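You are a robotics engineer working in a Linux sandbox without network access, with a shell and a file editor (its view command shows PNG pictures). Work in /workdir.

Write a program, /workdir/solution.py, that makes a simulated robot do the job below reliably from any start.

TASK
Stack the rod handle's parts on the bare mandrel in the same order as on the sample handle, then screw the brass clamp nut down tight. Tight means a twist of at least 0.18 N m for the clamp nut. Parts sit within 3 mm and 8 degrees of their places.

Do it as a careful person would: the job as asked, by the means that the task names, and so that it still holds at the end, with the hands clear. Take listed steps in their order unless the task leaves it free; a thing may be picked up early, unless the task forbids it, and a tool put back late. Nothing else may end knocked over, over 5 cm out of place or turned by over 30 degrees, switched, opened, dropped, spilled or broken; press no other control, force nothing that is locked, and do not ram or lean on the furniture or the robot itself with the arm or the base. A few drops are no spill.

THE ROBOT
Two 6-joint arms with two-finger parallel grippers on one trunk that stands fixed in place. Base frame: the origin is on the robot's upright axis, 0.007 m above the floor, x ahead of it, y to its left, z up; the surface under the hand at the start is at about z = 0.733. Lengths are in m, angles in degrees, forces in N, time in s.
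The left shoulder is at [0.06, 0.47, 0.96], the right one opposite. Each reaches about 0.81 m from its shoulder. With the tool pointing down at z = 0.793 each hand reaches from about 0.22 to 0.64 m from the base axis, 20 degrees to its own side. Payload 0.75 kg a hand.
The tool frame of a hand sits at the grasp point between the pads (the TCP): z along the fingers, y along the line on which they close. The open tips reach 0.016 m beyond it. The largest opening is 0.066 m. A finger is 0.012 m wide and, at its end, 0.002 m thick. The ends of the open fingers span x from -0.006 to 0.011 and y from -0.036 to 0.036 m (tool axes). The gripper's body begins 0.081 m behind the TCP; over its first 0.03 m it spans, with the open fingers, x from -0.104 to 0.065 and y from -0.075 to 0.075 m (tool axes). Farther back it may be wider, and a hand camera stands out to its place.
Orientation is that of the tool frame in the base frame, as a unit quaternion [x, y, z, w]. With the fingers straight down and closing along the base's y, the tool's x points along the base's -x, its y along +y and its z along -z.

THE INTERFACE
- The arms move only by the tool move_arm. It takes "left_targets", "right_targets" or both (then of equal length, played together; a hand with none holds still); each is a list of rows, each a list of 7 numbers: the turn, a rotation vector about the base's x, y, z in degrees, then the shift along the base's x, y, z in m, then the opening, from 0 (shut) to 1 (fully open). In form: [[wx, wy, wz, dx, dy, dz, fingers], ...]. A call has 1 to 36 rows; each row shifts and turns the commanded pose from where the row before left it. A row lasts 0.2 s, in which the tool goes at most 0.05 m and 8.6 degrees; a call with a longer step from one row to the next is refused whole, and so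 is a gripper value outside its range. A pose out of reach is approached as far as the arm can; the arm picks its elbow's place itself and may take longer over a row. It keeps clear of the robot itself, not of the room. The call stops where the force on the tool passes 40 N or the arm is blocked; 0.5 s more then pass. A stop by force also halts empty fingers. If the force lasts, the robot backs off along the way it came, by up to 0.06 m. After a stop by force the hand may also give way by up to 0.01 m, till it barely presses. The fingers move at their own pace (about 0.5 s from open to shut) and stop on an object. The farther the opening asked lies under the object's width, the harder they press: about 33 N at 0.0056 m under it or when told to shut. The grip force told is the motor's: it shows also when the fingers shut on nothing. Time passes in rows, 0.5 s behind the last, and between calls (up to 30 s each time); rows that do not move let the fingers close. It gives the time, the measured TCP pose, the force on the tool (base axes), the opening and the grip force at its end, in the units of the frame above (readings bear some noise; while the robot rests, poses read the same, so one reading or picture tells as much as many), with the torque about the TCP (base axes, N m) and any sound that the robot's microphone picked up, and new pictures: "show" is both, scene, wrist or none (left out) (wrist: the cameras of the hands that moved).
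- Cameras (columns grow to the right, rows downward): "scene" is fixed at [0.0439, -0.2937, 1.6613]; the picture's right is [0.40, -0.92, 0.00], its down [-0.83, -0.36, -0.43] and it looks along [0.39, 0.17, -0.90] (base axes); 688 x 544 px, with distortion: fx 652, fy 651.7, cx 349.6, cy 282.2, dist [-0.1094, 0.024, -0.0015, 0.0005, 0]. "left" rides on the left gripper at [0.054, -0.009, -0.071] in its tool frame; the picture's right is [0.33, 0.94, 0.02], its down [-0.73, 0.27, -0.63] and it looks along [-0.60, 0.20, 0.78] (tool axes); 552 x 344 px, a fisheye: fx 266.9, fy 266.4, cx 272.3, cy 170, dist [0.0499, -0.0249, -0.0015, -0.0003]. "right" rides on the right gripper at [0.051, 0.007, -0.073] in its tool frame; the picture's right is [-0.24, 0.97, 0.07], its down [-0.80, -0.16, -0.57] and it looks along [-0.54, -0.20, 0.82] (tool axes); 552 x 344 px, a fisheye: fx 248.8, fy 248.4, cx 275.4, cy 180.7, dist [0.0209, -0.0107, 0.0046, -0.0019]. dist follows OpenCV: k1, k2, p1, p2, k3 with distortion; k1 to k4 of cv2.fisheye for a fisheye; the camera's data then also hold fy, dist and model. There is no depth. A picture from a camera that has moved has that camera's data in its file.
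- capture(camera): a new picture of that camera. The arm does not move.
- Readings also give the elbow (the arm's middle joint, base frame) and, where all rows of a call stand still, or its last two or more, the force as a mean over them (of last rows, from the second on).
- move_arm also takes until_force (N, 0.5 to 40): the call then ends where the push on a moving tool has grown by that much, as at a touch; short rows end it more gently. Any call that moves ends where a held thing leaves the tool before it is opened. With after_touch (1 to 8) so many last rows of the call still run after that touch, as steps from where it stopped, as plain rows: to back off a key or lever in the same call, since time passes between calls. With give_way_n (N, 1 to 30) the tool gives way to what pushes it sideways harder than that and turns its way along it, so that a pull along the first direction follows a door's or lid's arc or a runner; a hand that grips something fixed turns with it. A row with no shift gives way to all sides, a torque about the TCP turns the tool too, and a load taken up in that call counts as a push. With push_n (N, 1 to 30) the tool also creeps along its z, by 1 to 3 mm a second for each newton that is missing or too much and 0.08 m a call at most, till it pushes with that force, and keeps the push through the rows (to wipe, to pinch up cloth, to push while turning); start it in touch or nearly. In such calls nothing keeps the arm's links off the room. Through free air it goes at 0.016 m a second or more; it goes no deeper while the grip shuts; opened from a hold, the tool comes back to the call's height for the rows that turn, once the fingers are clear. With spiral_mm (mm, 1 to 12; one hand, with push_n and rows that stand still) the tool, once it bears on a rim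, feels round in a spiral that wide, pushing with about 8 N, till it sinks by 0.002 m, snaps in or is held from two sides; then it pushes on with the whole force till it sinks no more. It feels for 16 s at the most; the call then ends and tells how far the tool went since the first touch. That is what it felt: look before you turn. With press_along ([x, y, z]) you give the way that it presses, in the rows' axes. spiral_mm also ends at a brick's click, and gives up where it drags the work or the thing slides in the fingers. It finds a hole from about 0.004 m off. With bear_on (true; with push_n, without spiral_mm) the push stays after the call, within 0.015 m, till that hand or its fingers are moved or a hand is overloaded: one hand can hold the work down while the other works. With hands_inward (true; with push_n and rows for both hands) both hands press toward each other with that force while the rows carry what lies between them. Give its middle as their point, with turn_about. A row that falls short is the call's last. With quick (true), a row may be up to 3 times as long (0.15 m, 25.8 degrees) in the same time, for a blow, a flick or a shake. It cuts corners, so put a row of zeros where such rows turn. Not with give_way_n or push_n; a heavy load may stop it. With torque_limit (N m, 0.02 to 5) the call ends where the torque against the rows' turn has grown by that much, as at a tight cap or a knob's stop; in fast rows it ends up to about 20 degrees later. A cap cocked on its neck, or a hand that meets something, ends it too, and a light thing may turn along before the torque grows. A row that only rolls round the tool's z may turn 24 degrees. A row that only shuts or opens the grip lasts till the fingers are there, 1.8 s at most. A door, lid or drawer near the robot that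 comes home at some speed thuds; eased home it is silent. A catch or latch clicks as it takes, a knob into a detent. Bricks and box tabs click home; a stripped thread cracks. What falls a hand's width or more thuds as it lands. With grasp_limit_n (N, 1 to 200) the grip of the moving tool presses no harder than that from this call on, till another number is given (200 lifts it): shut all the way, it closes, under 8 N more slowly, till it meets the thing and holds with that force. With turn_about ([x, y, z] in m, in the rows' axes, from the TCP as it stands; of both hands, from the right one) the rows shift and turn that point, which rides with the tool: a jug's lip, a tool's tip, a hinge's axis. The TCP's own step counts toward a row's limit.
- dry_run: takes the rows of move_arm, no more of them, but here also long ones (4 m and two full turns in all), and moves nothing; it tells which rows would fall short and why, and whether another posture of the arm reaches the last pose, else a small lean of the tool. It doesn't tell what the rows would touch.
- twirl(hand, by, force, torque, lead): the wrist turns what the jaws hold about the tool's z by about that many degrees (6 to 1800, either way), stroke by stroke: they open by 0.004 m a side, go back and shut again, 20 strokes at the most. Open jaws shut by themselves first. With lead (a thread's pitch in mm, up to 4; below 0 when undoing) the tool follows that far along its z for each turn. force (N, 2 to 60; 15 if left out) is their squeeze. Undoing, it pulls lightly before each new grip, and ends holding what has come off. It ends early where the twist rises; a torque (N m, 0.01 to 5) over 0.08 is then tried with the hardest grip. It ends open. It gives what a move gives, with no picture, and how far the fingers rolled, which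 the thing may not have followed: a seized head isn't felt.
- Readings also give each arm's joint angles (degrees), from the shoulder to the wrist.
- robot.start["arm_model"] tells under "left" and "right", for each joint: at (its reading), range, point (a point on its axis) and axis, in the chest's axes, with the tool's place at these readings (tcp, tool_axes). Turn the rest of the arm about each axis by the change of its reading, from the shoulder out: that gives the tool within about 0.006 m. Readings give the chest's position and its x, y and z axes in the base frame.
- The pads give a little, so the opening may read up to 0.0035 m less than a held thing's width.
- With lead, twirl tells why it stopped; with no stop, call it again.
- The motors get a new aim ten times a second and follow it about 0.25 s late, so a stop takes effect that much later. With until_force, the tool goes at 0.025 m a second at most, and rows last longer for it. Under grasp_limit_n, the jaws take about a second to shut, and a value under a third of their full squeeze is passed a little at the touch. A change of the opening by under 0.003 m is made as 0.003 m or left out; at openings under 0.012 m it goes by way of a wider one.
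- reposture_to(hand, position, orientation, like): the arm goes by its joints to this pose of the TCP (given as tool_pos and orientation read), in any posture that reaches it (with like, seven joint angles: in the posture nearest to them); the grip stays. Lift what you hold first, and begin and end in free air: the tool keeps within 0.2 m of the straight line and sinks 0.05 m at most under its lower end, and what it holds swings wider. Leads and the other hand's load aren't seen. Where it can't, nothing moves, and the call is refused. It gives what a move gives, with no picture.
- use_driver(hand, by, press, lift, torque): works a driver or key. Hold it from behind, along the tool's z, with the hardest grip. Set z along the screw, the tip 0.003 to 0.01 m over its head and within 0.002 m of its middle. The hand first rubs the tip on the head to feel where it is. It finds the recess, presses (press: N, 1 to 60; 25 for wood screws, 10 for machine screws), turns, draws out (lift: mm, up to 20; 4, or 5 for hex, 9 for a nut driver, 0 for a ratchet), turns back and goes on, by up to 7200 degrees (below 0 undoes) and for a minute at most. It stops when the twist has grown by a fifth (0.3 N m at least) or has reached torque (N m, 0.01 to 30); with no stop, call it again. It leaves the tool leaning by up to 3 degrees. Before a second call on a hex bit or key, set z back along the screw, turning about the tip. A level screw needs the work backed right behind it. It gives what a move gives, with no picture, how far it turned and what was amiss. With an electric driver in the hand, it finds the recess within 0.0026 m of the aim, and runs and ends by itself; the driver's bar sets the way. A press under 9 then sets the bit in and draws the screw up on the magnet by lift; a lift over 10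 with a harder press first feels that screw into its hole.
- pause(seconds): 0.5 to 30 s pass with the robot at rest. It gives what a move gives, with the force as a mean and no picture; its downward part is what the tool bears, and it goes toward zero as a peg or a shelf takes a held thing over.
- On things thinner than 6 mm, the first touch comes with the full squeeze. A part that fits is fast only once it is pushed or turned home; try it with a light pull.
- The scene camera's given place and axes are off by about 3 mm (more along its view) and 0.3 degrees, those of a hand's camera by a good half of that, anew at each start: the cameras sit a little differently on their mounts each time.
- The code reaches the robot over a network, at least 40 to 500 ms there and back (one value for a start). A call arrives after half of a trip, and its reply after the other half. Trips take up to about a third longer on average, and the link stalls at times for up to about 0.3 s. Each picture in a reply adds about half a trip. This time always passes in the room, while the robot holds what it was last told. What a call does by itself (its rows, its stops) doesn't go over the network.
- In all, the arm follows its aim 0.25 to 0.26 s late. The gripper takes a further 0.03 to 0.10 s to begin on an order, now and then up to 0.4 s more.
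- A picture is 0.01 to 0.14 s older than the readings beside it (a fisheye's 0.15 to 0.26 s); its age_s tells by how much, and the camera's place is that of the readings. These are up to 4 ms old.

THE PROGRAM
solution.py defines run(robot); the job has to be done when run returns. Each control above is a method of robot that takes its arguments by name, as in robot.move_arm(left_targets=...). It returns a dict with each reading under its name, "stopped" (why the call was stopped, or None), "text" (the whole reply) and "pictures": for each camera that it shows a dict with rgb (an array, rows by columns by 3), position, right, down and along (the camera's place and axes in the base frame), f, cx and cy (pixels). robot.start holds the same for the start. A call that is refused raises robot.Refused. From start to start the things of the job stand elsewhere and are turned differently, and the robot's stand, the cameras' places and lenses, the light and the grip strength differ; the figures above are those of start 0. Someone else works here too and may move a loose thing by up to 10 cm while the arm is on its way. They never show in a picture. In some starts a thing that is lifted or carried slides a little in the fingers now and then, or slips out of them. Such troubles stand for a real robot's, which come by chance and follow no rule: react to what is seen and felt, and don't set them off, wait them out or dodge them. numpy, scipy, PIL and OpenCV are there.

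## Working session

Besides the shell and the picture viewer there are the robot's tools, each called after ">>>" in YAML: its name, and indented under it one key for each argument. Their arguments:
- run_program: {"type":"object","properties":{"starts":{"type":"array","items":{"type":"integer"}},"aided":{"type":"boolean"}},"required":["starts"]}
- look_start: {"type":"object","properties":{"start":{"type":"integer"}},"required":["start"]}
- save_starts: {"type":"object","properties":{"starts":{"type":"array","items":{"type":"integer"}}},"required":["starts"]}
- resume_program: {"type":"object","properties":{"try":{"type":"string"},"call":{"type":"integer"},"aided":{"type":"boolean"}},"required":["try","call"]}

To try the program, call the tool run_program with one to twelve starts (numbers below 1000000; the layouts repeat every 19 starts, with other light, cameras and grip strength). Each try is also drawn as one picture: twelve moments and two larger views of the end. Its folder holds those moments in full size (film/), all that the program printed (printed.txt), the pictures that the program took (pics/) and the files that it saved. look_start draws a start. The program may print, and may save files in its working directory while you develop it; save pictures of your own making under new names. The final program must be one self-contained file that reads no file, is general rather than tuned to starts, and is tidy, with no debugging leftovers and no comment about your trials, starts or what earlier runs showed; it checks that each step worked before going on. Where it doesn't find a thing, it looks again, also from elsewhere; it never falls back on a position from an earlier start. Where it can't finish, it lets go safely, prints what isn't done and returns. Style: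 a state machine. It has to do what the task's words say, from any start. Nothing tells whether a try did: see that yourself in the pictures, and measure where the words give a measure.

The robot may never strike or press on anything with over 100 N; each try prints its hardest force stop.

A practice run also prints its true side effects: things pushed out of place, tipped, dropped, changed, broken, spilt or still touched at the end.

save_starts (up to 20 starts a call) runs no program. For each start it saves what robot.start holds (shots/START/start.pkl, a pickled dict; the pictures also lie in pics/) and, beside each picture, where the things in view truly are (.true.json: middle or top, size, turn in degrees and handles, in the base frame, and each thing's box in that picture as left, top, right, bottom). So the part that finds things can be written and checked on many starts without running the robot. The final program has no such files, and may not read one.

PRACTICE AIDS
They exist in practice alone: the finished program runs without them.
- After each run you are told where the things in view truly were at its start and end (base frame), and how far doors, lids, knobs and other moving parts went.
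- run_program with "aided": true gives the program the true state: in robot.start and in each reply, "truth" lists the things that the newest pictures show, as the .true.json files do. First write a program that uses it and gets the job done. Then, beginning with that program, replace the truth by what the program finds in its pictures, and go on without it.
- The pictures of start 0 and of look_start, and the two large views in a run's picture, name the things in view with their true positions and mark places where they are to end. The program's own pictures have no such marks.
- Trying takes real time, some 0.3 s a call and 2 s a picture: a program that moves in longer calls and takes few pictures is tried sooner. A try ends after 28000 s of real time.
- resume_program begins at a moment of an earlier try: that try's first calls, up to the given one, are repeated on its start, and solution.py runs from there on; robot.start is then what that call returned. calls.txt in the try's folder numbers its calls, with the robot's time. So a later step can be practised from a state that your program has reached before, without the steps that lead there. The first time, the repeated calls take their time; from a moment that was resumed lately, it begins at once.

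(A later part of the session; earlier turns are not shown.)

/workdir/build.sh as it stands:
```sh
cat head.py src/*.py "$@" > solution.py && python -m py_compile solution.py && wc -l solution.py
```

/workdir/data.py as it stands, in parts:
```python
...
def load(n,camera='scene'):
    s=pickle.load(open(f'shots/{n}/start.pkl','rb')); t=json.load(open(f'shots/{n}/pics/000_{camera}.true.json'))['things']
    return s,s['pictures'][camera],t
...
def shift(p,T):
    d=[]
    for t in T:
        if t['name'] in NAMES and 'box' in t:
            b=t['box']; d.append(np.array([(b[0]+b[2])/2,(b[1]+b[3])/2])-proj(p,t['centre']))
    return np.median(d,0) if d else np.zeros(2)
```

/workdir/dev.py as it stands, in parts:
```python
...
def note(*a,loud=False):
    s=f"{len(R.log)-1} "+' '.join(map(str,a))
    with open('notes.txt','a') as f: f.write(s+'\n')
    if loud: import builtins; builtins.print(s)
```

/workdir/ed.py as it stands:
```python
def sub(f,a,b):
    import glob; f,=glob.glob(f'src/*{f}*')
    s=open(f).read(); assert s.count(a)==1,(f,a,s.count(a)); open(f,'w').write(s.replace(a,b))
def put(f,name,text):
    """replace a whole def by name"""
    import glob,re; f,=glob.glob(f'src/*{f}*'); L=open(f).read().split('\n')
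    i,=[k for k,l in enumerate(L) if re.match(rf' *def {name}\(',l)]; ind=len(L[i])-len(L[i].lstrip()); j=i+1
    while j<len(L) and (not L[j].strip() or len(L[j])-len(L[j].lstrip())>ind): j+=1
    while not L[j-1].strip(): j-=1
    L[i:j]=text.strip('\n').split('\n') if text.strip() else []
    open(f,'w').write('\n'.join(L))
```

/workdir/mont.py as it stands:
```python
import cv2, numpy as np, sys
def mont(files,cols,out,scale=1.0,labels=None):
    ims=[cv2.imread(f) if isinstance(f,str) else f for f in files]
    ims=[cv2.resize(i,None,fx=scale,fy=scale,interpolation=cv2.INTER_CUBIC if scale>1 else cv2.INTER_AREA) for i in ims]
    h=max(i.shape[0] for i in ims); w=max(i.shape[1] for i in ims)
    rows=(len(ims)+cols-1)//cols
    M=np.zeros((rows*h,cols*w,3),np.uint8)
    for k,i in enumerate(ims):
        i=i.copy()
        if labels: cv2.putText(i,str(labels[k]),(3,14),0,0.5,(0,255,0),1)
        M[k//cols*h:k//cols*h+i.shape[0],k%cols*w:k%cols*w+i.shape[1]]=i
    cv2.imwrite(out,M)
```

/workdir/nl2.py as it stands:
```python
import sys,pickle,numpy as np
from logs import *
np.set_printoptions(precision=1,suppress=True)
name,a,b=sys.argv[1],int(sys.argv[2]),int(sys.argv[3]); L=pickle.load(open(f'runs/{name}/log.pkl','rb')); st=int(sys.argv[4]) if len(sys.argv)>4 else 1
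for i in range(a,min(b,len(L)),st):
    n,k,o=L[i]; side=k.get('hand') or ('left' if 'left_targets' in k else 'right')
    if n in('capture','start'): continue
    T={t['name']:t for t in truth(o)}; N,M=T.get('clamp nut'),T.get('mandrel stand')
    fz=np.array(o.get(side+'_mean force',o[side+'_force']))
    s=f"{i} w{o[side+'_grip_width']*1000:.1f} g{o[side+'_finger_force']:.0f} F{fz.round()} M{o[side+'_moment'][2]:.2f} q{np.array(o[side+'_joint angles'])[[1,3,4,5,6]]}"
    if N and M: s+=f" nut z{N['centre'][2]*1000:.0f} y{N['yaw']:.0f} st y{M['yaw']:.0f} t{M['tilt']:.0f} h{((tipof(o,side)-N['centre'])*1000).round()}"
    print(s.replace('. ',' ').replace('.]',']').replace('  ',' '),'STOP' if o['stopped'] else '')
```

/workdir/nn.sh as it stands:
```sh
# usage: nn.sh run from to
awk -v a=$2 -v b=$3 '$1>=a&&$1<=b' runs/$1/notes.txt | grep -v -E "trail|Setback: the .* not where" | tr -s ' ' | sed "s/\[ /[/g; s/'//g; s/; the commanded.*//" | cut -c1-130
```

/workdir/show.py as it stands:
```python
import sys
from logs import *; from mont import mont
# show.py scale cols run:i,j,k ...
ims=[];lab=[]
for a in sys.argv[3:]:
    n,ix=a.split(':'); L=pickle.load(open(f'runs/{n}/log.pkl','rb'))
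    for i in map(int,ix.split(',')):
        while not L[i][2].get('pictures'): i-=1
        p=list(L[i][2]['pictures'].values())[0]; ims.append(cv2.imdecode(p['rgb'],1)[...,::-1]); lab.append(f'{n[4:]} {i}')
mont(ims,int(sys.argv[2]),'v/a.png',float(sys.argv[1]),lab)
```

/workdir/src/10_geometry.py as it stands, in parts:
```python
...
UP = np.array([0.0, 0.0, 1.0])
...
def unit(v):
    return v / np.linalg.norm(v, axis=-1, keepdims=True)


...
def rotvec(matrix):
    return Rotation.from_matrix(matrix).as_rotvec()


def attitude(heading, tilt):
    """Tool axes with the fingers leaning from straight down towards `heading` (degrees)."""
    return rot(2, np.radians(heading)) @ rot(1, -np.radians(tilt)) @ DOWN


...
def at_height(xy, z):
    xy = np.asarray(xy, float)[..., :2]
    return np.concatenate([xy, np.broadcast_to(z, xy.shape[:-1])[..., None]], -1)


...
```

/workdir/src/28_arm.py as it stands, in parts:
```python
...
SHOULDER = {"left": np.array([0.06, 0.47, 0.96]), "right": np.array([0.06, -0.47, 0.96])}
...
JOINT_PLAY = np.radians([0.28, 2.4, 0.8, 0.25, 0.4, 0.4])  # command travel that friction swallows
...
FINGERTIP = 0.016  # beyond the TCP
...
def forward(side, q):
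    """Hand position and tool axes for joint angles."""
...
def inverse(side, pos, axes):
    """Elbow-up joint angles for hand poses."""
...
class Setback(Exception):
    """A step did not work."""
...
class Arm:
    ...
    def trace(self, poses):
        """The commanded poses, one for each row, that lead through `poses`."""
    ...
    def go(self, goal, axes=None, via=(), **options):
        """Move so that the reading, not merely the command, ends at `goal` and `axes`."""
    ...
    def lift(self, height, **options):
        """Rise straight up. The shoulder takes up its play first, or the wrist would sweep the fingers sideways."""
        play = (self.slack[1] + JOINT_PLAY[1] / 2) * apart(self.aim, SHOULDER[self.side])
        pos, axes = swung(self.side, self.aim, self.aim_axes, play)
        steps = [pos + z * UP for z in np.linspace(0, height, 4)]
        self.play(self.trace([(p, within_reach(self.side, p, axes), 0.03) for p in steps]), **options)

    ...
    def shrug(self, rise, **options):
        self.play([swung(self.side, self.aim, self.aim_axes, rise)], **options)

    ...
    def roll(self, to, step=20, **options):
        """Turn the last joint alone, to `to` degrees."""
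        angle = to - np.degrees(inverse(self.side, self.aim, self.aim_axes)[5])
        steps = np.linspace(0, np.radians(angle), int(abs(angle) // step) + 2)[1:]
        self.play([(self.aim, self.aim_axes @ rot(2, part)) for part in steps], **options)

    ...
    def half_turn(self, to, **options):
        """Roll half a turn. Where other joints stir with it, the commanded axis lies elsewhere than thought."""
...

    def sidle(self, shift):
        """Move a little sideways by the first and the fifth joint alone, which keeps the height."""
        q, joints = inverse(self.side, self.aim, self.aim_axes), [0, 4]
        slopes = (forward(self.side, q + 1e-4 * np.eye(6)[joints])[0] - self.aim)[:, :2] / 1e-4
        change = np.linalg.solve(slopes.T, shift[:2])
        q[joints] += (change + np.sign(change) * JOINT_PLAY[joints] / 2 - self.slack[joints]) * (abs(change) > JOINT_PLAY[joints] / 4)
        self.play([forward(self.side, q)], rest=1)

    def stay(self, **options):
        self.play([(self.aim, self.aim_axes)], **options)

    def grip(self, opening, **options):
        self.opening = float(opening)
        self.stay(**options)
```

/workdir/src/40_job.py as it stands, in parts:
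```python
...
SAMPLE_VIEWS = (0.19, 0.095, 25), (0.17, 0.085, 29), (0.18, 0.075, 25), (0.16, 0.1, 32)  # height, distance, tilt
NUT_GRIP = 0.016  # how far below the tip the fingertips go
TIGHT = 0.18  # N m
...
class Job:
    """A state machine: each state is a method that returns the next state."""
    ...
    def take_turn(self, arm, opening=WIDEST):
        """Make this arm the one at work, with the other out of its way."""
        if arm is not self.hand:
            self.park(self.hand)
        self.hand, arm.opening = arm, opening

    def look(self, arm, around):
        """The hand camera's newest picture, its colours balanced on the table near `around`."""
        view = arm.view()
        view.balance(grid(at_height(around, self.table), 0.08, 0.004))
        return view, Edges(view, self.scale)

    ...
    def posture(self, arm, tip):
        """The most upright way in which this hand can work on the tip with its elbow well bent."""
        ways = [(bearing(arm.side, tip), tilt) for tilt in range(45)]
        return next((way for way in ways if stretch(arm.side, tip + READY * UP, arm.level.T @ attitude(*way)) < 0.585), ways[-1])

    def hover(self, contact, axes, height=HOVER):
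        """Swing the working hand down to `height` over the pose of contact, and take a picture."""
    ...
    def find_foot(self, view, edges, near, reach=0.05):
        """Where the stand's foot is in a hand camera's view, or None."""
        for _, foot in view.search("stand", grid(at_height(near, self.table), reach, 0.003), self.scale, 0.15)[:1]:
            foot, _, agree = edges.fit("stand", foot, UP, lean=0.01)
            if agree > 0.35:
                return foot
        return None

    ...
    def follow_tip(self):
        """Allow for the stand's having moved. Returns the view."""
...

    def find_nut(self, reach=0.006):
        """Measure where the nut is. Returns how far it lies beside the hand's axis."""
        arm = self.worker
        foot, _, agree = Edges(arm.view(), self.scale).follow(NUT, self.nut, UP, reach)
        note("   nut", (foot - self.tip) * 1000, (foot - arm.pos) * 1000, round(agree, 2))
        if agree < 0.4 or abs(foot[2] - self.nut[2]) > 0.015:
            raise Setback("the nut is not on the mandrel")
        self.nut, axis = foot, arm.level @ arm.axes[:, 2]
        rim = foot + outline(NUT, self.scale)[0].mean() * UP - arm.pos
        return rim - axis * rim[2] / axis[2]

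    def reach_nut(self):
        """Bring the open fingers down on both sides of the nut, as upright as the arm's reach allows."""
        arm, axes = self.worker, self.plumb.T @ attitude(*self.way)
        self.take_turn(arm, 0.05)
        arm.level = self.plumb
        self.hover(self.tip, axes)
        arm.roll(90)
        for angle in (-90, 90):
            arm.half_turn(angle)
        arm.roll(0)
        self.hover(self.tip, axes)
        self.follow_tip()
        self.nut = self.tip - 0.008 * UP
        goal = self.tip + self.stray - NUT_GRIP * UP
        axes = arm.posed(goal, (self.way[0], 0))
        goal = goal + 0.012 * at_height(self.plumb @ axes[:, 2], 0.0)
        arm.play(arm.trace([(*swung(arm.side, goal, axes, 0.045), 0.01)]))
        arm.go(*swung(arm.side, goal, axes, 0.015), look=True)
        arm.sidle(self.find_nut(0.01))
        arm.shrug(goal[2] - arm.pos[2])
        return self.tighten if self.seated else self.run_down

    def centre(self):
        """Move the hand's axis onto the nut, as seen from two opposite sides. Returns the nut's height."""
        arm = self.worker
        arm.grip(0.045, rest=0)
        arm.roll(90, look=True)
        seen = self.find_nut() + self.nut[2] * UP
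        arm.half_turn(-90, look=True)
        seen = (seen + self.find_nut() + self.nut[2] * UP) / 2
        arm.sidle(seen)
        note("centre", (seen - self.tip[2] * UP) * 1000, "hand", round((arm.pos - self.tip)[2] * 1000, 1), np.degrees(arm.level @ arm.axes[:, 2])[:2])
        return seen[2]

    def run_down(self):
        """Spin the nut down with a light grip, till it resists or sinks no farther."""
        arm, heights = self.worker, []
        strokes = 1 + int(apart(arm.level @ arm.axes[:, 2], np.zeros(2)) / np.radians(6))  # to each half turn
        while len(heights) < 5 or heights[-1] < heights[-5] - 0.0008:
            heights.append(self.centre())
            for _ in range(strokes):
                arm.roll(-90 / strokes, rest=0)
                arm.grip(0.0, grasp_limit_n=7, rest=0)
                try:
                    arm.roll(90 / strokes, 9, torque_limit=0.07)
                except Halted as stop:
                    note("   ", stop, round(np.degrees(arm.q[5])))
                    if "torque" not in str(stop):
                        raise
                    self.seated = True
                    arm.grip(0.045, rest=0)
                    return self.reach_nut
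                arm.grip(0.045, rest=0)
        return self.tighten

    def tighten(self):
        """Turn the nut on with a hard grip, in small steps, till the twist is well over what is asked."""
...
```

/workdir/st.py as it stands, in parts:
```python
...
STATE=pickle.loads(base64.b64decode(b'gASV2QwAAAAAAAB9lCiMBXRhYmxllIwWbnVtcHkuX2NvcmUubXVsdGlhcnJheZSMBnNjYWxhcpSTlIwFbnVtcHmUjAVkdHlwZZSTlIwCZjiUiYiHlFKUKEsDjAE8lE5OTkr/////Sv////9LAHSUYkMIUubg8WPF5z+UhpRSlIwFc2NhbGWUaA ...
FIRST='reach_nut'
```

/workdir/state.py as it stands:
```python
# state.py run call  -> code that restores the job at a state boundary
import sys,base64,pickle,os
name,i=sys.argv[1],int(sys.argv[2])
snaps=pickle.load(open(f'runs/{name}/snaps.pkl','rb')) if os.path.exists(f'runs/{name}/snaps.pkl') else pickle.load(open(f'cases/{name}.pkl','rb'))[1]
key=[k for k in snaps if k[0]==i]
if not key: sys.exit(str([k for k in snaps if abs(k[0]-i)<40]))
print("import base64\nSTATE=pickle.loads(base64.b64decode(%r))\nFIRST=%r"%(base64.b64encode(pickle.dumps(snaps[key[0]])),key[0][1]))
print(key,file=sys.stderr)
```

View /workdir/v/a.png

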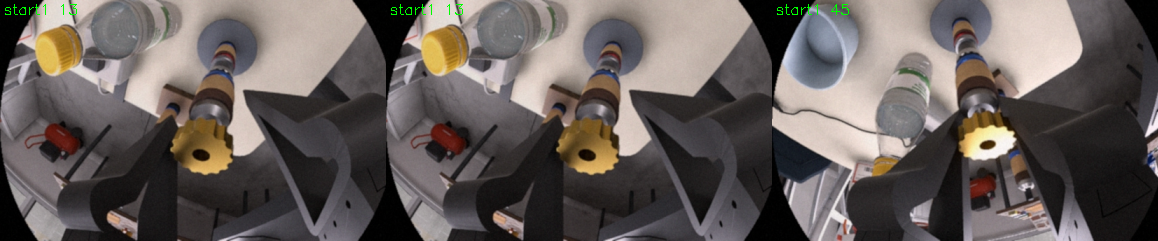

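```bash
cd /workdir && cat > e.py <<'E'
from ed import *
put('arm','swivel','')
put('arm','sidle','''
    def sidle(self, shift=(0, 0), twist=0.0, **options):
        """Shift the TCP sideways and turn it clockwise about the vertical, with shoulder and elbow at rest."""
        joints = [0, 3, 4, 5]
        pos, axes = forward(self.side, self.q + 1e-4 * np.eye(7, 6)[joints + [6]])
        tcp, spin = pos - FINGERTIP * axes[..., 2], rotvec(axes[:4] @ axes[4].T) @ self.level.T
        slopes = np.c_[(tcp[:4] - tcp[4])[:, :2], -spin[:, 2], spin @ at_height(self.pos - SHOULDER[self.side], 0.0)] / 1e-4
        change = np.linalg.solve(slopes.T, [*shift[:2], np.radians(twist), 0])
        play = (np.sign(change) * JOINT_PLAY[joints] / 2 - self.slack[joints]) * (abs(change) > JOINT_PLAY[joints] / 4)
        q = inverse(self.side, self.aim, self.aim_axes)
        q[joints] += change + 0.6 * play
        self.play(self.trace([(*forward(self.side, q), 0.005)]), **options)

    def settle(self, level):
        """Creep up or down till the hand is near this height."""
        for _ in range(14):
            if abs(level - self.pos[2]) > 0.0025:
                self.shrug(0.003 * np.sign(level - self.pos[2]))
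''')
put('job','reach_nut','''
    def reach_nut(self):
        """Bring the open fingers down on both sides of the nut."""
        arm, axes = self.worker, self.plumb.T @ attitude(*self.way)
        self.take_turn(arm, NUT_OPENING)
        arm.level = self.plumb
        self.hover(self.tip, axes)
        arm.roll(90)
        arm.half_turn(-90)
        arm.roll(0, rest=0)
        self.hover(self.tip, axes)
        self.follow_tip()
        self.nut = self.tip - 0.008 * UP
        goal = self.tip + self.stray + 0.01 * attitude(*self.way)[:, 2]
        arm.go(goal + 0.022 * UP, axes)
        arm.go(goal, look=True)
        arm.sidle(self.find_nut(0.009))
        return self.tighten if self.seated else self.run_down
''')
put('job','centre','''
    def centre(self):
        """Move the hand's axis onto the nut, as seen from two opposite sides. Returns the nut's height."""
        arm = self.worker
        arm.roll(90, look=True)
        seen = self.find_nut() + self.nut[2] * UP
        arm.half_turn(-90, look=True)
        seen = (seen + self.find_nut() + self.nut[2] * UP) / 2
        note("centre", (seen - self.tip[2] * UP) * 1000, "hand", round((arm.pos - self.tip)[2] * 1000, 1), np.degrees(arm.level @ arm.axes[:, 2])[:2])
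        before, axis = arm.pos, arm.level @ arm.axes[:, 2]
        arm.settle(seen[2] - NUT_GRIP)
        moved = arm.pos - before
        arm.sidle(0.8 * (seen - moved + axis * moved[2] / axis[2]), rest=0)
        return seen[2]
''')
put('job','run_down','''
    def run_down(self):
        """Spin the nut down with a light grip, till it resists or sinks no farther."""
        arm, heights = self.worker, []
        strokes = 1 + self.way[1] // 6  # to each half turn: a leaning hand follows the nut only a short way
        while len(heights) < 5 or heights[-1] < heights[-5] - 0.0008:
            heights.append(self.centre())
            for _ in range(strokes):
                arm.roll(-90 / strokes, rest=0)
                arm.grip(0.0, grasp_limit_n=7, rest=0)
                try:
                    arm.roll(90 / strokes, 9, torque_limit=0.07 + 0.002 * self.way[1])
                except Halted as stop:
                    note("   ", stop, round(np.degrees(arm.q[5])))
                    if "torque" not in str(stop):
                        raise
                    self.seated = True
                    arm.grip(NUT_OPENING, rest=0)
                    return self.reach_nut
                arm.grip(NUT_OPENING, rest=0)
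        return self.tighten
''')
sub('job','NUT_GRIP = 0.016  # how far below the tip the fingertips go','NUT_OPENING = 0.046\nNUT_GRIP = 0.003  # how far below the nut the fingertips go')
E
python e.py
cat > exp_t.py <<'E'
def _tighten(self):
    arm=self.worker
    self.centre(); arm.roll(0); arm.sidle(twist=-20); arm.sidle(twist=4,look=True); arm.sidle(self.find_nut())
    arm.grip(0.0, grasp_limit_n=60, look=True)
    for k in range(16): arm.sidle(twist=3)
    arm.grip(0.045,look=True)
    arm.lift(0.05)
Job.tighten=_tighten; START_SETBACKS=16
E
sh build.sh dev.py st.py exp.py exp_t.py
```

```text
1451 solution.py
```

>>> resume_program:
  try: "028_start1"
  call: 525
  aided: true

```text
start 1: the program ran to its end; ended at 981 s after 33 calls; force stops 0; side effects: none; picture: runs/030_start1/film.png
truly, at the start (base frame, m): mandrel stand middle [0.495, -0.032, 0.851], turned -100.0 degrees; butt ring middle [0.403, -0.186, 0.745], turned 86.0 degrees; trim ring middle [0.416, 0.036, 0.743], turned -79.0 degrees; long cork grip middle [0.374, -0.03, 0.761], turned -119.0 degrees; burl ring middle [0.414, -0.073, 0.744], turned -5.0 degrees; trim ring middle [0.399, -0.286, 0.743], turned -75.0 degrees; rod reel seat middle [0.453, -0.29, 0.767], turned -1.0 degrees; trim ring middle [0.452, -0.131, 0.743], turned 85.0 degrees; short cork grip middle [0.48, 0.049, 0.751], turned -9.0 degrees; burl ring middle [0.457, -0.187, 0.744], turned -167.0 degrees; winding check middle [0.524, -0.181, 0.744], turned -33.0 degrees; clamp nut middle [0.346, -0.112, 0.746], turned -76.0 degrees; sample rod handle middle [0.531, 0.113, 0.853], turned -87.0 degrees; lid middle [0.608, -0.029, 0.949], turned -99.0 degrees; water bottle middle [0.608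, -0.029, 0.845], turned -99.0 degrees; power switch middle [0.686, -0.524, 0.841], turned to 12.0 degrees (shut -12.0, open 12.0)
truly, at the end (base frame, m): mandrel stand middle [0.492, -0.019, 0.851], turned -106.0 degrees; butt ring middle [0.492, -0.019, 0.766], turned -46.0 degrees; trim ring middle [0.492, -0.019, 0.902], turned -79.0 degrees; long cork grip middle [0.492, -0.019, 0.802], turned 112.0 degrees; burl ring middle [0.492, -0.019, 0.935], turned -53.0 degrees; trim ring middle [0.492, -0.019, 0.839], turned -7.0 degrees; rod reel seat middle [0.492, -0.019, 0.87], turned 116.0 degrees; trim ring middle [0.492, -0.019, 0.776], turned 85.0 degrees; short cork grip middle [0.492, -0.019, 0.917], turned 162.0 degrees; burl ring middle [0.492, -0.019, 0.829], turned -141.0 degrees; winding check middle [0.493, -0.019, 0.945], turned 63.0 degrees; clamp nut middle [0.492, -0.019, 0.964], turned 29.0 degrees
truly, parts that move: power switch turns from -12 (shut) to 12 (open) degrees: 12 at the start, 12 to 12 on the way, 12 at the end
30 Setback: the nut is not on the mandrel
33 Not done: the nut is not tight.
```

```bash
cd /workdir; sh nn.sh 030_start1 0 100; python nl2.py 030_start1 5 31 | cut -c1-120; python show.py 0.7 4 030_start1:7,9,10,30
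```

```text
3 sync [-0.3 -0.9] [-0.5 0.8 -1.6 2.1 1.7]
5 tip [2. -1.5 0. ] [0.2 0.5 0. ] False
7 nut [-1.1 -1. -4.4] [-3.5 -2.9 8.2] 0.84
9 nut [-0.5 -2.3 -4.1] [-3.3 -6.3 2.7] 0.83
10 sync [0.1 -0. ] [0.1 0. 0.4 0.1 -0.4]
10 nut [-2.6 -1.7 -4.5] [-4.6 -6.5 5.3] 0.77
10 centre [-0.6 -2.9 -4.3] hand -9.8 [13.8 14.2]
30 nut [2.4 2.7 -5.1] [2.6 1.9 2.4] 0.16
30 Setback: the nut is not on the mandrel
33 Not done: the nut is not tight.
5 w45.8 g0 F[0 0 2] M0.00 q[38.2 42.6 2.7 75.2 -0.5] nut z965 y146 st y-100 t0 h[-4 0 45] 
6 w45.8 g0 F[-7 -7 -3] M-0.02 q[43.1 39.1 2.8 76.2 -1.1] nut z965 y146 st y-100 t0 h[ 4 6 14] 
7 w45.8 g0 F[6 6 2] M0.01 q[43.3 43.4 2.8 72.9 -1.1] nut z965 y146 st y-100 t0 h[ 3  4 -12] 
8 w45.8 g0 F[-2 -2 -1] M0.01 q[43.2 42.5 2.8 73.2 -1.1] nut z965 y146 st y-100 t0 h[ 4 6 -6] 
9 w45.8 g0 F[-5 -5 -2] M0.00 q[43.2 42.6 2.7 73.1 89.9] nut z965 y146 st y-100 t0 h[ 3 6 -6] 
10 w45.8 g0 F[-4 -4 -2] M-0.01 q[ 43.2 43  2.8 72.7 -90 ] nut z965 y146 st y-100 t0 h[ 3 7 -9] 
11 w45.8 g0 F[ 0 1 -0] M-0.02 q[ 43.2 43  2.9 72.7 -90 ] nut z965 y146 st y-100 t0 h[ 3 7 -9] 
12 w45.8 g0 F[-5 -5 -3] M-0.04 q[ 43.2 42.5  2.9 73.2 -90 ] nut z965 y146 st y-100 t0 h[ 2 7 -6] 
13 w45.8 g0 F[6 6 1] M0.00 q[ 43.3 43  2.9 73.2 -90.2] nut z965 y146 st y-100 t0 h[ 3 5 -9] 
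14 w45.8 g0 F[-3 -3 -4] M0.00 q[ 43.2 43.5  2.9 73.6 -22.9] nut z965 y146 st y-100 t0 h[ 1  2 -13] 
15 w24.3 g6 F[6 6 2] M0.00 q[ 43.3 43.5  2.8 73.6 -22.5] nut z965 y146 st y-100 t0 h[ 2  2 -13] 
16 w24.3 g6 F[1 1 2] M0.04 q[43.3 43.4 2.9 73.5 22.1] nut z965 y107 st y-100 t0 h[ 1  3 -13] 
17 w46.1 g0 F[3 3 1] M0.01 q[43.2 43.4 3.1 73.5 22.2] nut z965 y107 st y-100 t0 h[ 1  3 -12] 
18 w46.1 g0 F[ 1 2 -1] M-0.06 q[ 43.2 43.6  3.1 73.3 -22.2] nut z965 y107 st y-100 t0 h[ 1  3 -14] 
19 w24.3 g6 F[4 4 1] M-0.03 q[ 43.3 43.4  2.9 73.4 -22.4] nut z965 y107 st y-100 t0 h[ 2  2 -12] 
20 w24.3 g7 F[8 8 4] M0.06 q[43.2 43.5 2.8 73.4 22.2] nut z965 y71 st y-100 t0 h[ 1  3 -12] 
21 w46.4 g0 F[7 7 2] M-0.01 q[43.2 43.5 3 73.4 22.3] nut z965 y71 st y-100 t0 h[ 1  3 -12] 
22 w46.4 g0 F[ 1 1 -1] M0.04 q[ 43.1 43.6  2.9 73.3 -22.5] nut z965 y71 st y-100 t0 h[ 1  3 -12] 
23 w26.2 g6 F[ 0 0 -1] M0.00 q[ 43.1 42.8  2.8 74.1 -22.5] nut z965 y71 st y-100 t0 h[ 2 2 -8] 
24 w24.3 g7 F[ 2 2 -1] M0.00 q[42.9 43.8 2.8 73.5 22.2] nut z965 y39 st y-106 t1 h[ 1  4 -11] 
25 w46.1 g0 F[ 0 0 -7] M-0.02 q[42.9 43.9 2.9 73.5 22.2] nut z965 y44 st y-101 t1 h[ 5 -6 -12] 
26 w46.1 g0 F[-4 -3 -2] M-0.02 q[ 42.8 43.4  3  73.6 -22 ] nut z965 y54 st y-101 t0 h[ 7 -6 -8] 
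27 w25.0 g6 F[-2 -1 -1] M0.04 q[ 42.9 43.3  3.3 73.9 -22.6] nut z965 y54 st y-101 t1 h[-0 -3 -8] 
28 w21.1 g5 F[2 5 1] M-0.01 q[42.9 43.4 3.3 73.4 22.3] nut z967 y33 st y-106 t3 h[ -9 -1 -10] 
29 w46.1 g0 F[6 7 2] M0.05 q[42.9 43.7 3.2 73.2 22.3] nut z964 y32 st y-106 t0 h[ 3 -7 -9] 
30 w46.1 g0 F[-4 -4 -3] M0.01 q[42.8 43.1 2.9 73.9 89.9] nut z964 y29 st y-106 t0 h[ 4 -9 -6] 
```

View /workdir/v/a.png

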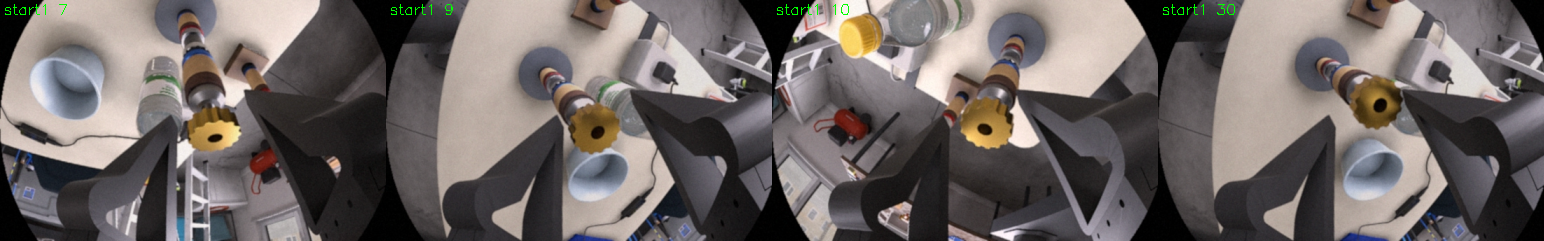

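```bash
cd /workdir && python state.py 028_start2 1057 > st.py; sh build.sh dev.py st.py exp.py exp_t.py
```

```text
1451 solution.py[(1057, 'reach_nut')]
```

>>> resume_program:
  try: "028_start2"
  call: 1057
  aided: true

```text
start 2: the program ran to its end; ended at 2103 s after 139 calls; force stops 0; side effects: none; picture: runs/031_start2/film.png
truly, at the start (base frame, m): mandrel stand middle [0.291, 0.022, 0.843], turned -55.0 degrees; butt ring middle [0.321, 0.192, 0.737], turned 96.0 degrees; trim ring middle [0.202, -0.009, 0.734], turned 155.0 degrees; long cork grip middle [0.399, -0.223, 0.753], turned 8.0 degrees; burl ring middle [0.346, -0.211, 0.736], turned 38.0 degrees; trim ring middle [0.396, 0.006, 0.734], turned -174.0 degrees; rod reel seat middle [0.342, -0.068, 0.758], turned 106.0 degrees; trim ring middle [0.276, -0.171, 0.734], turned 116.0 degrees; short cork grip middle [0.248, 0.175, 0.742], turned 125.0 degrees; burl ring middle [0.313, -0.129, 0.736], turned -115.0 degrees; winding check middle [0.328, 0.234, 0.735], turned -33.0 degrees; clamp nut middle [0.405, -0.089, 0.737], turned 160.0 degrees; lid middle [0.465, 0.068, 0.94], turned -45.0 degrees; water bottle middle [0.465, 0.068, 0.837], turned -45.0 degrees; sample rod handle middle [0.393, 0.184, 0.845], turned -95.0 degrees; spooler plug middle [0.534, 0.163, 0.792], turned -88.0 degrees
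truly, at the end (base frame, m): mandrel stand middle [0.295, 0.021, 0.843], turned -68.0 degrees; butt ring middle [0.295, 0.02, 0.757], turned 172.0 degrees; trim ring middle [0.295, 0.021, 0.894], turned 101.0 degrees; long cork grip middle [0.295, 0.021, 0.794], turned 82.0 degrees; burl ring middle [0.295, 0.021, 0.928], turned -16.0 degrees; trim ring middle [0.295, 0.021, 0.831], turned -147.0 degrees; rod reel seat middle [0.295, 0.021, 0.863], turned 74.0 degrees; trim ring middle [0.296, 0.021, 0.767], turned 78.0 degrees; short cork grip middle [0.295, 0.021, 0.91], turned -16.0 degrees; burl ring middle [0.296, 0.021, 0.822], turned 46.0 degrees; winding check middle [0.295, 0.021, 0.938], turned -10.0 degrees; clamp nut middle [0.295, 0.021, 0.95], turned -54.0 degrees; lid middle [0.465, 0.068, 0.94], turned -45.0 degrees; water bottle middle [0.465, 0.068, 0.837], turned -45.0 degrees; sample rod handle middle [0.393, 0.184, 0.845], turned -95.0 degrees; spooler plug middle [0.534, 0.163, 0.792], turned -88.0 degrees
truly, parts that move: power switch turns from -12 (shut) to 12 (open) degrees: 12 at the start, 12 to 12 on the way, 12 at the end; jog button slides from 0 (shut) to 4 (open) mm: -0 at the start, -0 to -0 on the way, -0 at the end; speed dial turns from 0 (shut) to 240 (open) degrees: 0 at the start, 0 to 0 on the way, 0 at the end; motor shaft turns from 0 (shut) to 360 (open) degrees: -0 at the start, -0 to -0 on the way, -0 at the end; run switch turns from -22 (shut) to 22 (open) degrees: -22 at the start, -22 to -22 on the way, -22 at the end; drag knob turns from 0 (shut) to 240 (open) degrees: 120 at the start, 120 to 120 on the way, 120 at the end
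139 Not done: the nut is not tight.
```

```bash
cd /workdir; sh nn.sh 031_start2 0 200 | grep -v -E " nut |sync \[-?0\.[01]? -?0\.[01]? ?\]"; python nl2.py 031_start2 105 139 | cut -c1-120 | sed '4,13d'
```

```text
3 sync [0. -0.2] [0. 0. 0. 0.4 -0.1]
5 tip [-2.2 1. -0. ] [-0.2 0.1 -0. ] False
10 centre [1.2 1.2 -5.1] hand -12.4 [-0. 0.]
24 centre [-0.1 -0.7 -6. ] hand -7.1 [-0. 0.]
31 centre [0.1 0.7 -6.7] hand -6.8 [0.2 -0.5]
44 centre [-0.4 0.5 -7.1] hand -10.8 [-0.1 -0.3]
51 centre [-0.3 -0.3 -7.8] hand -10.2 [-0.3 0.2]
58 centre [-0.4 -0.5 -8.3] hand -10.3 [-0.2 0.2]
65 centre [-0.6 -0.1 -8.7] hand -10.6 [-0.2 0.2]
72 centre [-0.5 -0.7 -9.3] hand -11.7 [-0.2 0.2]
79 centre [0.4 -0.2 -9.8] hand -11.2 [-0.4 0.1]
86 centre [0. -0.4 -10.4] hand -11.9 [-0.2 0.2]
93 centre [0.4 0.1 -10.9] hand -12.8 [-0.3 0. ]
100 centre [0. 0.1 -11.5] hand -13.3 [-0.2 -0.1]
104 stopped in row 6 (left hand): the torque grew by the amount asked
108 sync [1.2 -0.8] [-0.6 -0.4 3.4 1.6 -3.8]
110 tip [1.8 -1.3 0. ] [-0.2 0.1 0. ] False
115 centre [0.7 0.9 -11.7] hand -14.4 [0. 0.4]
105 w46.2 g0 F[ 2 -3 2] M0.03 q[30.9 64.4 3.6 85 52.4] nut z950 y-20 st y-59 t0 h[-3 2 -6] 
106 w46.2 g0 F[ 0 -2 3] M-0.01 q[27 56.8 4.5 92.7 -1.4] nut z950 y-20 st y-59 t0 h[-5 3 68] 
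107 w46.2 g0 F[-5 10 -4] M0.03 q[ 29  54.5  4  95.3 -89.7] nut z950 y-20 st y-59 t0 h[-3 4 63] 
118 w46.2 g0 F[-2 4 -0] M-0.02 q[31.2 63.9 3.3 85.9 20.3] nut z950 y-20 st y-59 t0 h[-4 3 -6] 
119 w46.2 g0 F[-5 8 -2] M-0.01 q[31.2 63.9 3.4 86 16.5] nut z950 y-20 st y-59 t0 h[-4 3 -6] 
120 w46.2 g0 F[-3 5 -0] M0.02 q[31.2 63.9 3.4 85 16.5] nut z950 y-20 st y-59 t0 h[-2 -0 -6] 
121 w25.4 g33 F[-5 9 0] M0.03 q[31.3 63.7 3.5 85.1 16.3] nut z950 y-20 st y-59 t0 h[-0 0 -6] 
122 w25.4 g33 F[0 2 5] M0.09 q[31.3 63.7 3.4 85 13.9] nut z950 y-23 st y-60 t0 h[ 0 0 -6] 
123 w25.4 g33 F[-1 3 0] M0.18 q[31.3 63.7 3.3 84.8 10.9] nut z950 y-26 st y-62 t0 h[-1 0 -6] 
124 w25.4 g33 F[-3 5 -0] M0.16 q[31.3 63.7 3.3 84.8 8 ] nut z950 y-29 st y-62 t0 h[-1 -0 -6] 
125 w25.4 g33 F[-3 5 -0] M0.21 q[31.3 63.7 3.4 84.8 5.1] nut z950 y-32 st y-62 t0 h[-1 0 -6] 
126 w25.4 g33 F[-3 5 -0] M0.22 q[31.3 63.7 3.4 84.8 2.3] nut z950 y-34 st y-62 t0 h[-1 -0 -6] 
127 w25.4 g33 F[-3 6 0] M0.19 q[31.3 63.7 3.4 84.8 -0.8] nut z950 y-37 st y-62 t0 h[-1 0 -6] 
128 w25.4 g32 F[-2 4 0] M0.23 q[31.3 63.7 3.5 84.8 -3.7] nut z950 y-38 st y-62 t0 h[-1 -0 -6] 
129 w25.7 g32 F[-3 4 -0] M0.21 q[31.3 63.7 3.4 84.8 -6.8] nut z950 y-38 st y-62 t0 h[-1 -0 -6] 
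130 w25.7 g33 F[-3 7 -0] M0.29 q[31.3 63.7 3.4 84.8 -9.5] nut z950 y-39 st y-62 t0 h[-1 -0 -6] 
131 w25.7 g33 F[ 1 -0 2] M0.22 q[ 31.3 63.7  3.6 84.7 -12.8] nut z950 y-41 st y-63 t0 h[-1 -1 -6] 
132 w25.7 g33 F[ 1 -1 2] M0.28 q[ 31.3 63.7  3.5 84.7 -15.1] nut z950 y-43 st y-63 t0 h[-1 -1 -6] 
133 w25.7 g33 F[-4 8 0] M0.34 q[ 31.3 63.7  3.5 84.8 -18.4] nut z950 y-45 st y-63 t0 h[-1 -0 -6] 
134 w25.7 g33 F[-1 2 3] M0.36 q[ 31.3 63.7  3.5 84.7 -21.5] nut z950 y-47 st y-64 t0 h[-1 0 -6] 
135 w25.7 g33 F[-4 7 -0] M0.41 q[ 31.3 63.7  3.6 84.7 -24.1] nut z950 y-49 st y-64 t0 h[-1 0 -6] 
136 w25.7 g33 F[-4 7 0] M0.34 q[ 31.3 63.7  3.7 84.8 -27.4] nut z950 y-52 st y-66 t0 h[-2 -1 -6] 
137 w25.7 g33 F[-1 1 4] M0.31 q[ 31.3 63.7  3.7 84.7 -30.7] nut z950 y-54 st y-68 t0 h[-1 0 -6] 
138 w44.9 g0 F[ 0 -1 2] M-0.02 q[ 31.3 63.7  3.8 84.7 -31.7] nut z950 y-54 st y-68 t0 h[-1 -1 -6] 
```

```bash
cd /workdir && python - <<'E'
import cv2,pickle,numpy as np
from mont import mont
ims=[];lab=[]
for s in (1,20,7,0,11,17):
    o=pickle.load(open(f'shots/{s}/start.pkl','rb')); ims.append(np.asarray(o['pictures']['scene']['rgb'])[60:480,60:600,::-1].copy()); lab.append(str(s))
mont(ims,3,'v/a.png',0.9,lab)
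for s in (1,2,3,5,7,9,10):
    L=pickle.load(open(f'runs/028_start{s}/log.pkl','rb'))
    print(s,[round(np.percentile([o.get(h+'_finger_force',0) for n,k,o in L],99)) for h in('left','right')])
E
```

```text
1 [22, 23]
2 [34, 34]
3 [1, 0]
5 [32, 31]
7 [0, 29]
9 [27, 27]
10 [33, 34]
```

View /workdir/v/a.png

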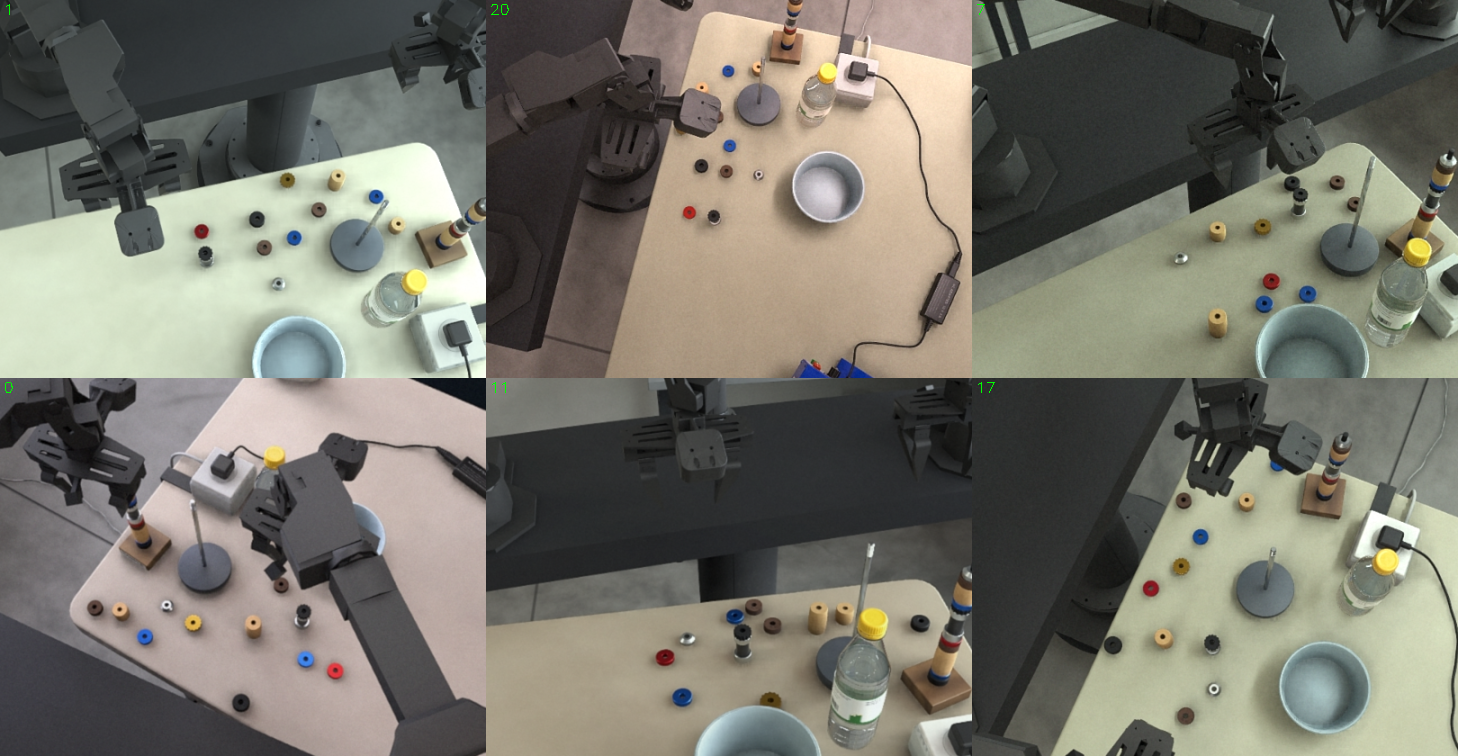

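```bash
cd /workdir && cat > e.py <<'E'
from ed import *
put('arm','sidle','''
    def sidle(self, shift):
        """Move a little sideways by the first and the fifth joint alone, which keeps the height."""
        q, joints = inverse(self.side, self.aim, self.aim_axes), [0, 4]
        slopes = (forward(self.side, q + 1e-4 * np.eye(6)[joints])[0] - self.aim)[:, :2] / 1e-4
        change = np.linalg.solve(slopes.T, shift[:2])
        play = (np.sign(change) * JOINT_PLAY[joints] / 2 - self.slack[joints]) * (abs(change) > JOINT_PLAY[joints] / 4)
        q[joints] += change + 0.6 * play
        self.play(self.trace([(*forward(self.side, q), 0.005)]), rest=0)
''')
put('arm','settle','''
    def settle(self, level):
        """Creep up or down till the hand is near this height."""
        for _ in range(22):
            if abs(level - self.pos[2]) < 0.003:
                break
            self.shrug(0.004 * np.sign(level - self.pos[2]), rest=0)
''')
sub('job','''        return self.tighten if self.seated else self.run_down
''','''        if self.way[1] > 4:
            return self.draw_near
        return self.tighten if self.seated else self.run_down

    def stroke(self, reach, **options):
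        """Turn the nut on with a light grip, from `reach` degrees before the wrist's middle to as many behind it."""
        arm = self.worker
        arm.roll(-reach, rest=0)
        arm.grip(0.0, grasp_limit_n=7, rest=0)
        try:
            arm.roll(reach, 9, **options)
        finally:
            arm.grip(NUT_OPENING, rest=0)

    def draw_near(self):
        """A leaning hand cannot spin the nut. Start it, and carry the stand by it to where the hand stands upright."""
        arm = self.worker
        for _ in range(2):
            self.centre()
            self.stroke(18)
        self.centre()
        arm.roll(0, rest=0)
        arm.grip(0.0, grasp_limit_n=60)
        way = at_height(SHOULDER[arm.side] - self.tip, 0.0)
        shift, aim, axes = way - unit(way) * 0.535, arm.aim, arm.aim_axes
        arm.settle(arm.pos[2] + 0.018)
        arm.play(arm.trace([(arm.aim + shift, arm.aim_axes, 0.005), (aim + shift, axes, 0.004)]), look=True)
        if arm.holding and self.find_foot(*self.look(arm, self.tip), self.tip + shift, 0.015) is None:
            self.stacked.pop()
            raise Setback("the nut had not caught its thread")
        arm.grip(NUT_OPENING)
        self.tip = self.tip + shift
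        self.way = self.posture(arm, self.tip)
        note("drawn", shift * 1000, self.way)
        return self.reach_nut
''')
put('job','run_down','''
    def run_down(self):
        """Spin the nut down, till it resists or sinks no farther."""
        heights = []
        while len(heights) < 5 or heights[-1] < heights[-5] - 0.0008:
            heights.append(self.centre())
            try:
                self.stroke(90, torque_limit=0.07)
            except Halted as stop:
                note("   ", stop)
                if "torque" not in str(stop):
                    raise
                self.seated = True
                return self.reach_nut
        return self.tighten
''')
sub('job','def find_nut(self, reach=0.006)','def find_nut(self, reach=0.012)')
sub('job','arm.sidle(self.find_nut(0.009))','arm.sidle(self.find_nut())')
sub('job','axis * moved[2] / axis[2]), rest=0)','axis * moved[2] / axis[2]))')
E
python e.py
cat > exp_t.py <<'E'
def _tighten(self):
    arm=self.worker
    self.centre(); arm.roll(-36)
    arm.grip(0.0, grasp_limit_n=60, look=True)
    for k in range(-33,45,3): arm.roll(k)
    arm.grip(0.045,look=True)
    arm.lift(0.05)
Job.tighten=_tighten; START_SETBACKS=16
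E
python state.py 028_start1 525 > st.py; sh build.sh dev.py st.py exp.py exp_t.py
```

```text
1477 solution.py[(525, 'reach_nut')]
```

>>> resume_program:
  try: "028_start1"
  call: 525
  aided: true

```text
start 1: the program crashed; ended at 993 s after 53 calls; force stops 0; side effects: rh nut is still touched; picture: runs/032_start1/film.png
truly, at the start (base frame, m): mandrel stand middle [0.495, -0.032, 0.851], turned -100.0 degrees; butt ring middle [0.403, -0.186, 0.745], turned 86.0 degrees; trim ring middle [0.416, 0.036, 0.743], turned -79.0 degrees; long cork grip middle [0.374, -0.03, 0.761], turned -119.0 degrees; burl ring middle [0.414, -0.073, 0.744], turned -5.0 degrees; trim ring middle [0.399, -0.286, 0.743], turned -75.0 degrees; rod reel seat middle [0.453, -0.29, 0.767], turned -1.0 degrees; trim ring middle [0.452, -0.131, 0.743], turned 85.0 degrees; short cork grip middle [0.48, 0.049, 0.751], turned -9.0 degrees; burl ring middle [0.457, -0.187, 0.744], turned -167.0 degrees; winding check middle [0.524, -0.181, 0.744], turned -33.0 degrees; clamp nut middle [0.346, -0.112, 0.746], turned -76.0 degrees; sample rod handle middle [0.531, 0.113, 0.853], turned -87.0 degrees; lid middle [0.608, -0.029, 0.949], turned -99.0 degrees; water bottle middle [0.608, -0.029, 0.845], turned -99.0 degrees; power switch middle [0.686, -0.524, 0.841], turned to 12.0 degrees (shut -12.0, open 12.0)
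truly, at the end (base frame, m): mandrel stand middle [0.429, -0.102, 0.871], turned -103.0 degrees; butt ring middle [0.424, -0.107, 0.786], turned -44.0 degrees; trim ring middle [0.432, -0.099, 0.921], turned -76.0 degrees; long cork grip middle [0.426, -0.105, 0.822], turned 114.0 degrees; burl ring middle [0.434, -0.096, 0.955], turned -49.0 degrees; trim ring middle [0.428, -0.103, 0.859], turned -5.0 degrees; rod reel seat middle [0.43, -0.101, 0.89], turned 118.0 degrees; trim ring middle [0.425, -0.107, 0.796], turned 88.0 degrees; short cork grip middle [0.433, -0.098, 0.937], turned 165.0 degrees; burl ring middle [0.428, -0.103, 0.85], turned -139.0 degrees; winding check middle [0.435, -0.096, 0.965], turned 78.0 degrees; clamp nut middle [0.436, -0.095, 0.984], turned 79.0 degrees; lid middle [0.608, -0.029, 0.949], turned -99.0 degrees; water bottle middle [0.608, -0.029, 0.845], turned -99.0 degrees; sample rod handle middle [0.531, 0.113, 0.853], turned -87.0 degrees; soaking tub middle [0.66, -0.194, 0.774], turned -92.0 degrees
truly, parts that move: power switch turns from -12 (shut) to 12 (open) degrees: 12 at the start, 12 to 12 on the way, 12 at the end
52 Setback: the nut had not caught its thread
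Traceback (most recent call last):
  File "solution.py", line 1464, in run
    try: state=state()
               ~~~~~^^
  File "solution.py", line 1394, in recover
    self.put_down()
    ~~~~~~~~~~~~~^^
  File "solution.py", line 1171, in put_down
    spot, way = self.room.free_spot(arm.side, self.worker.side, 2 * radius + ROOM_TO_GRIP, arm.way[1], self.way[1])
                ^^^^^^^^^
AttributeError: 'Job' object has no attribute 'room'. Did you mean: 'robot'?
```

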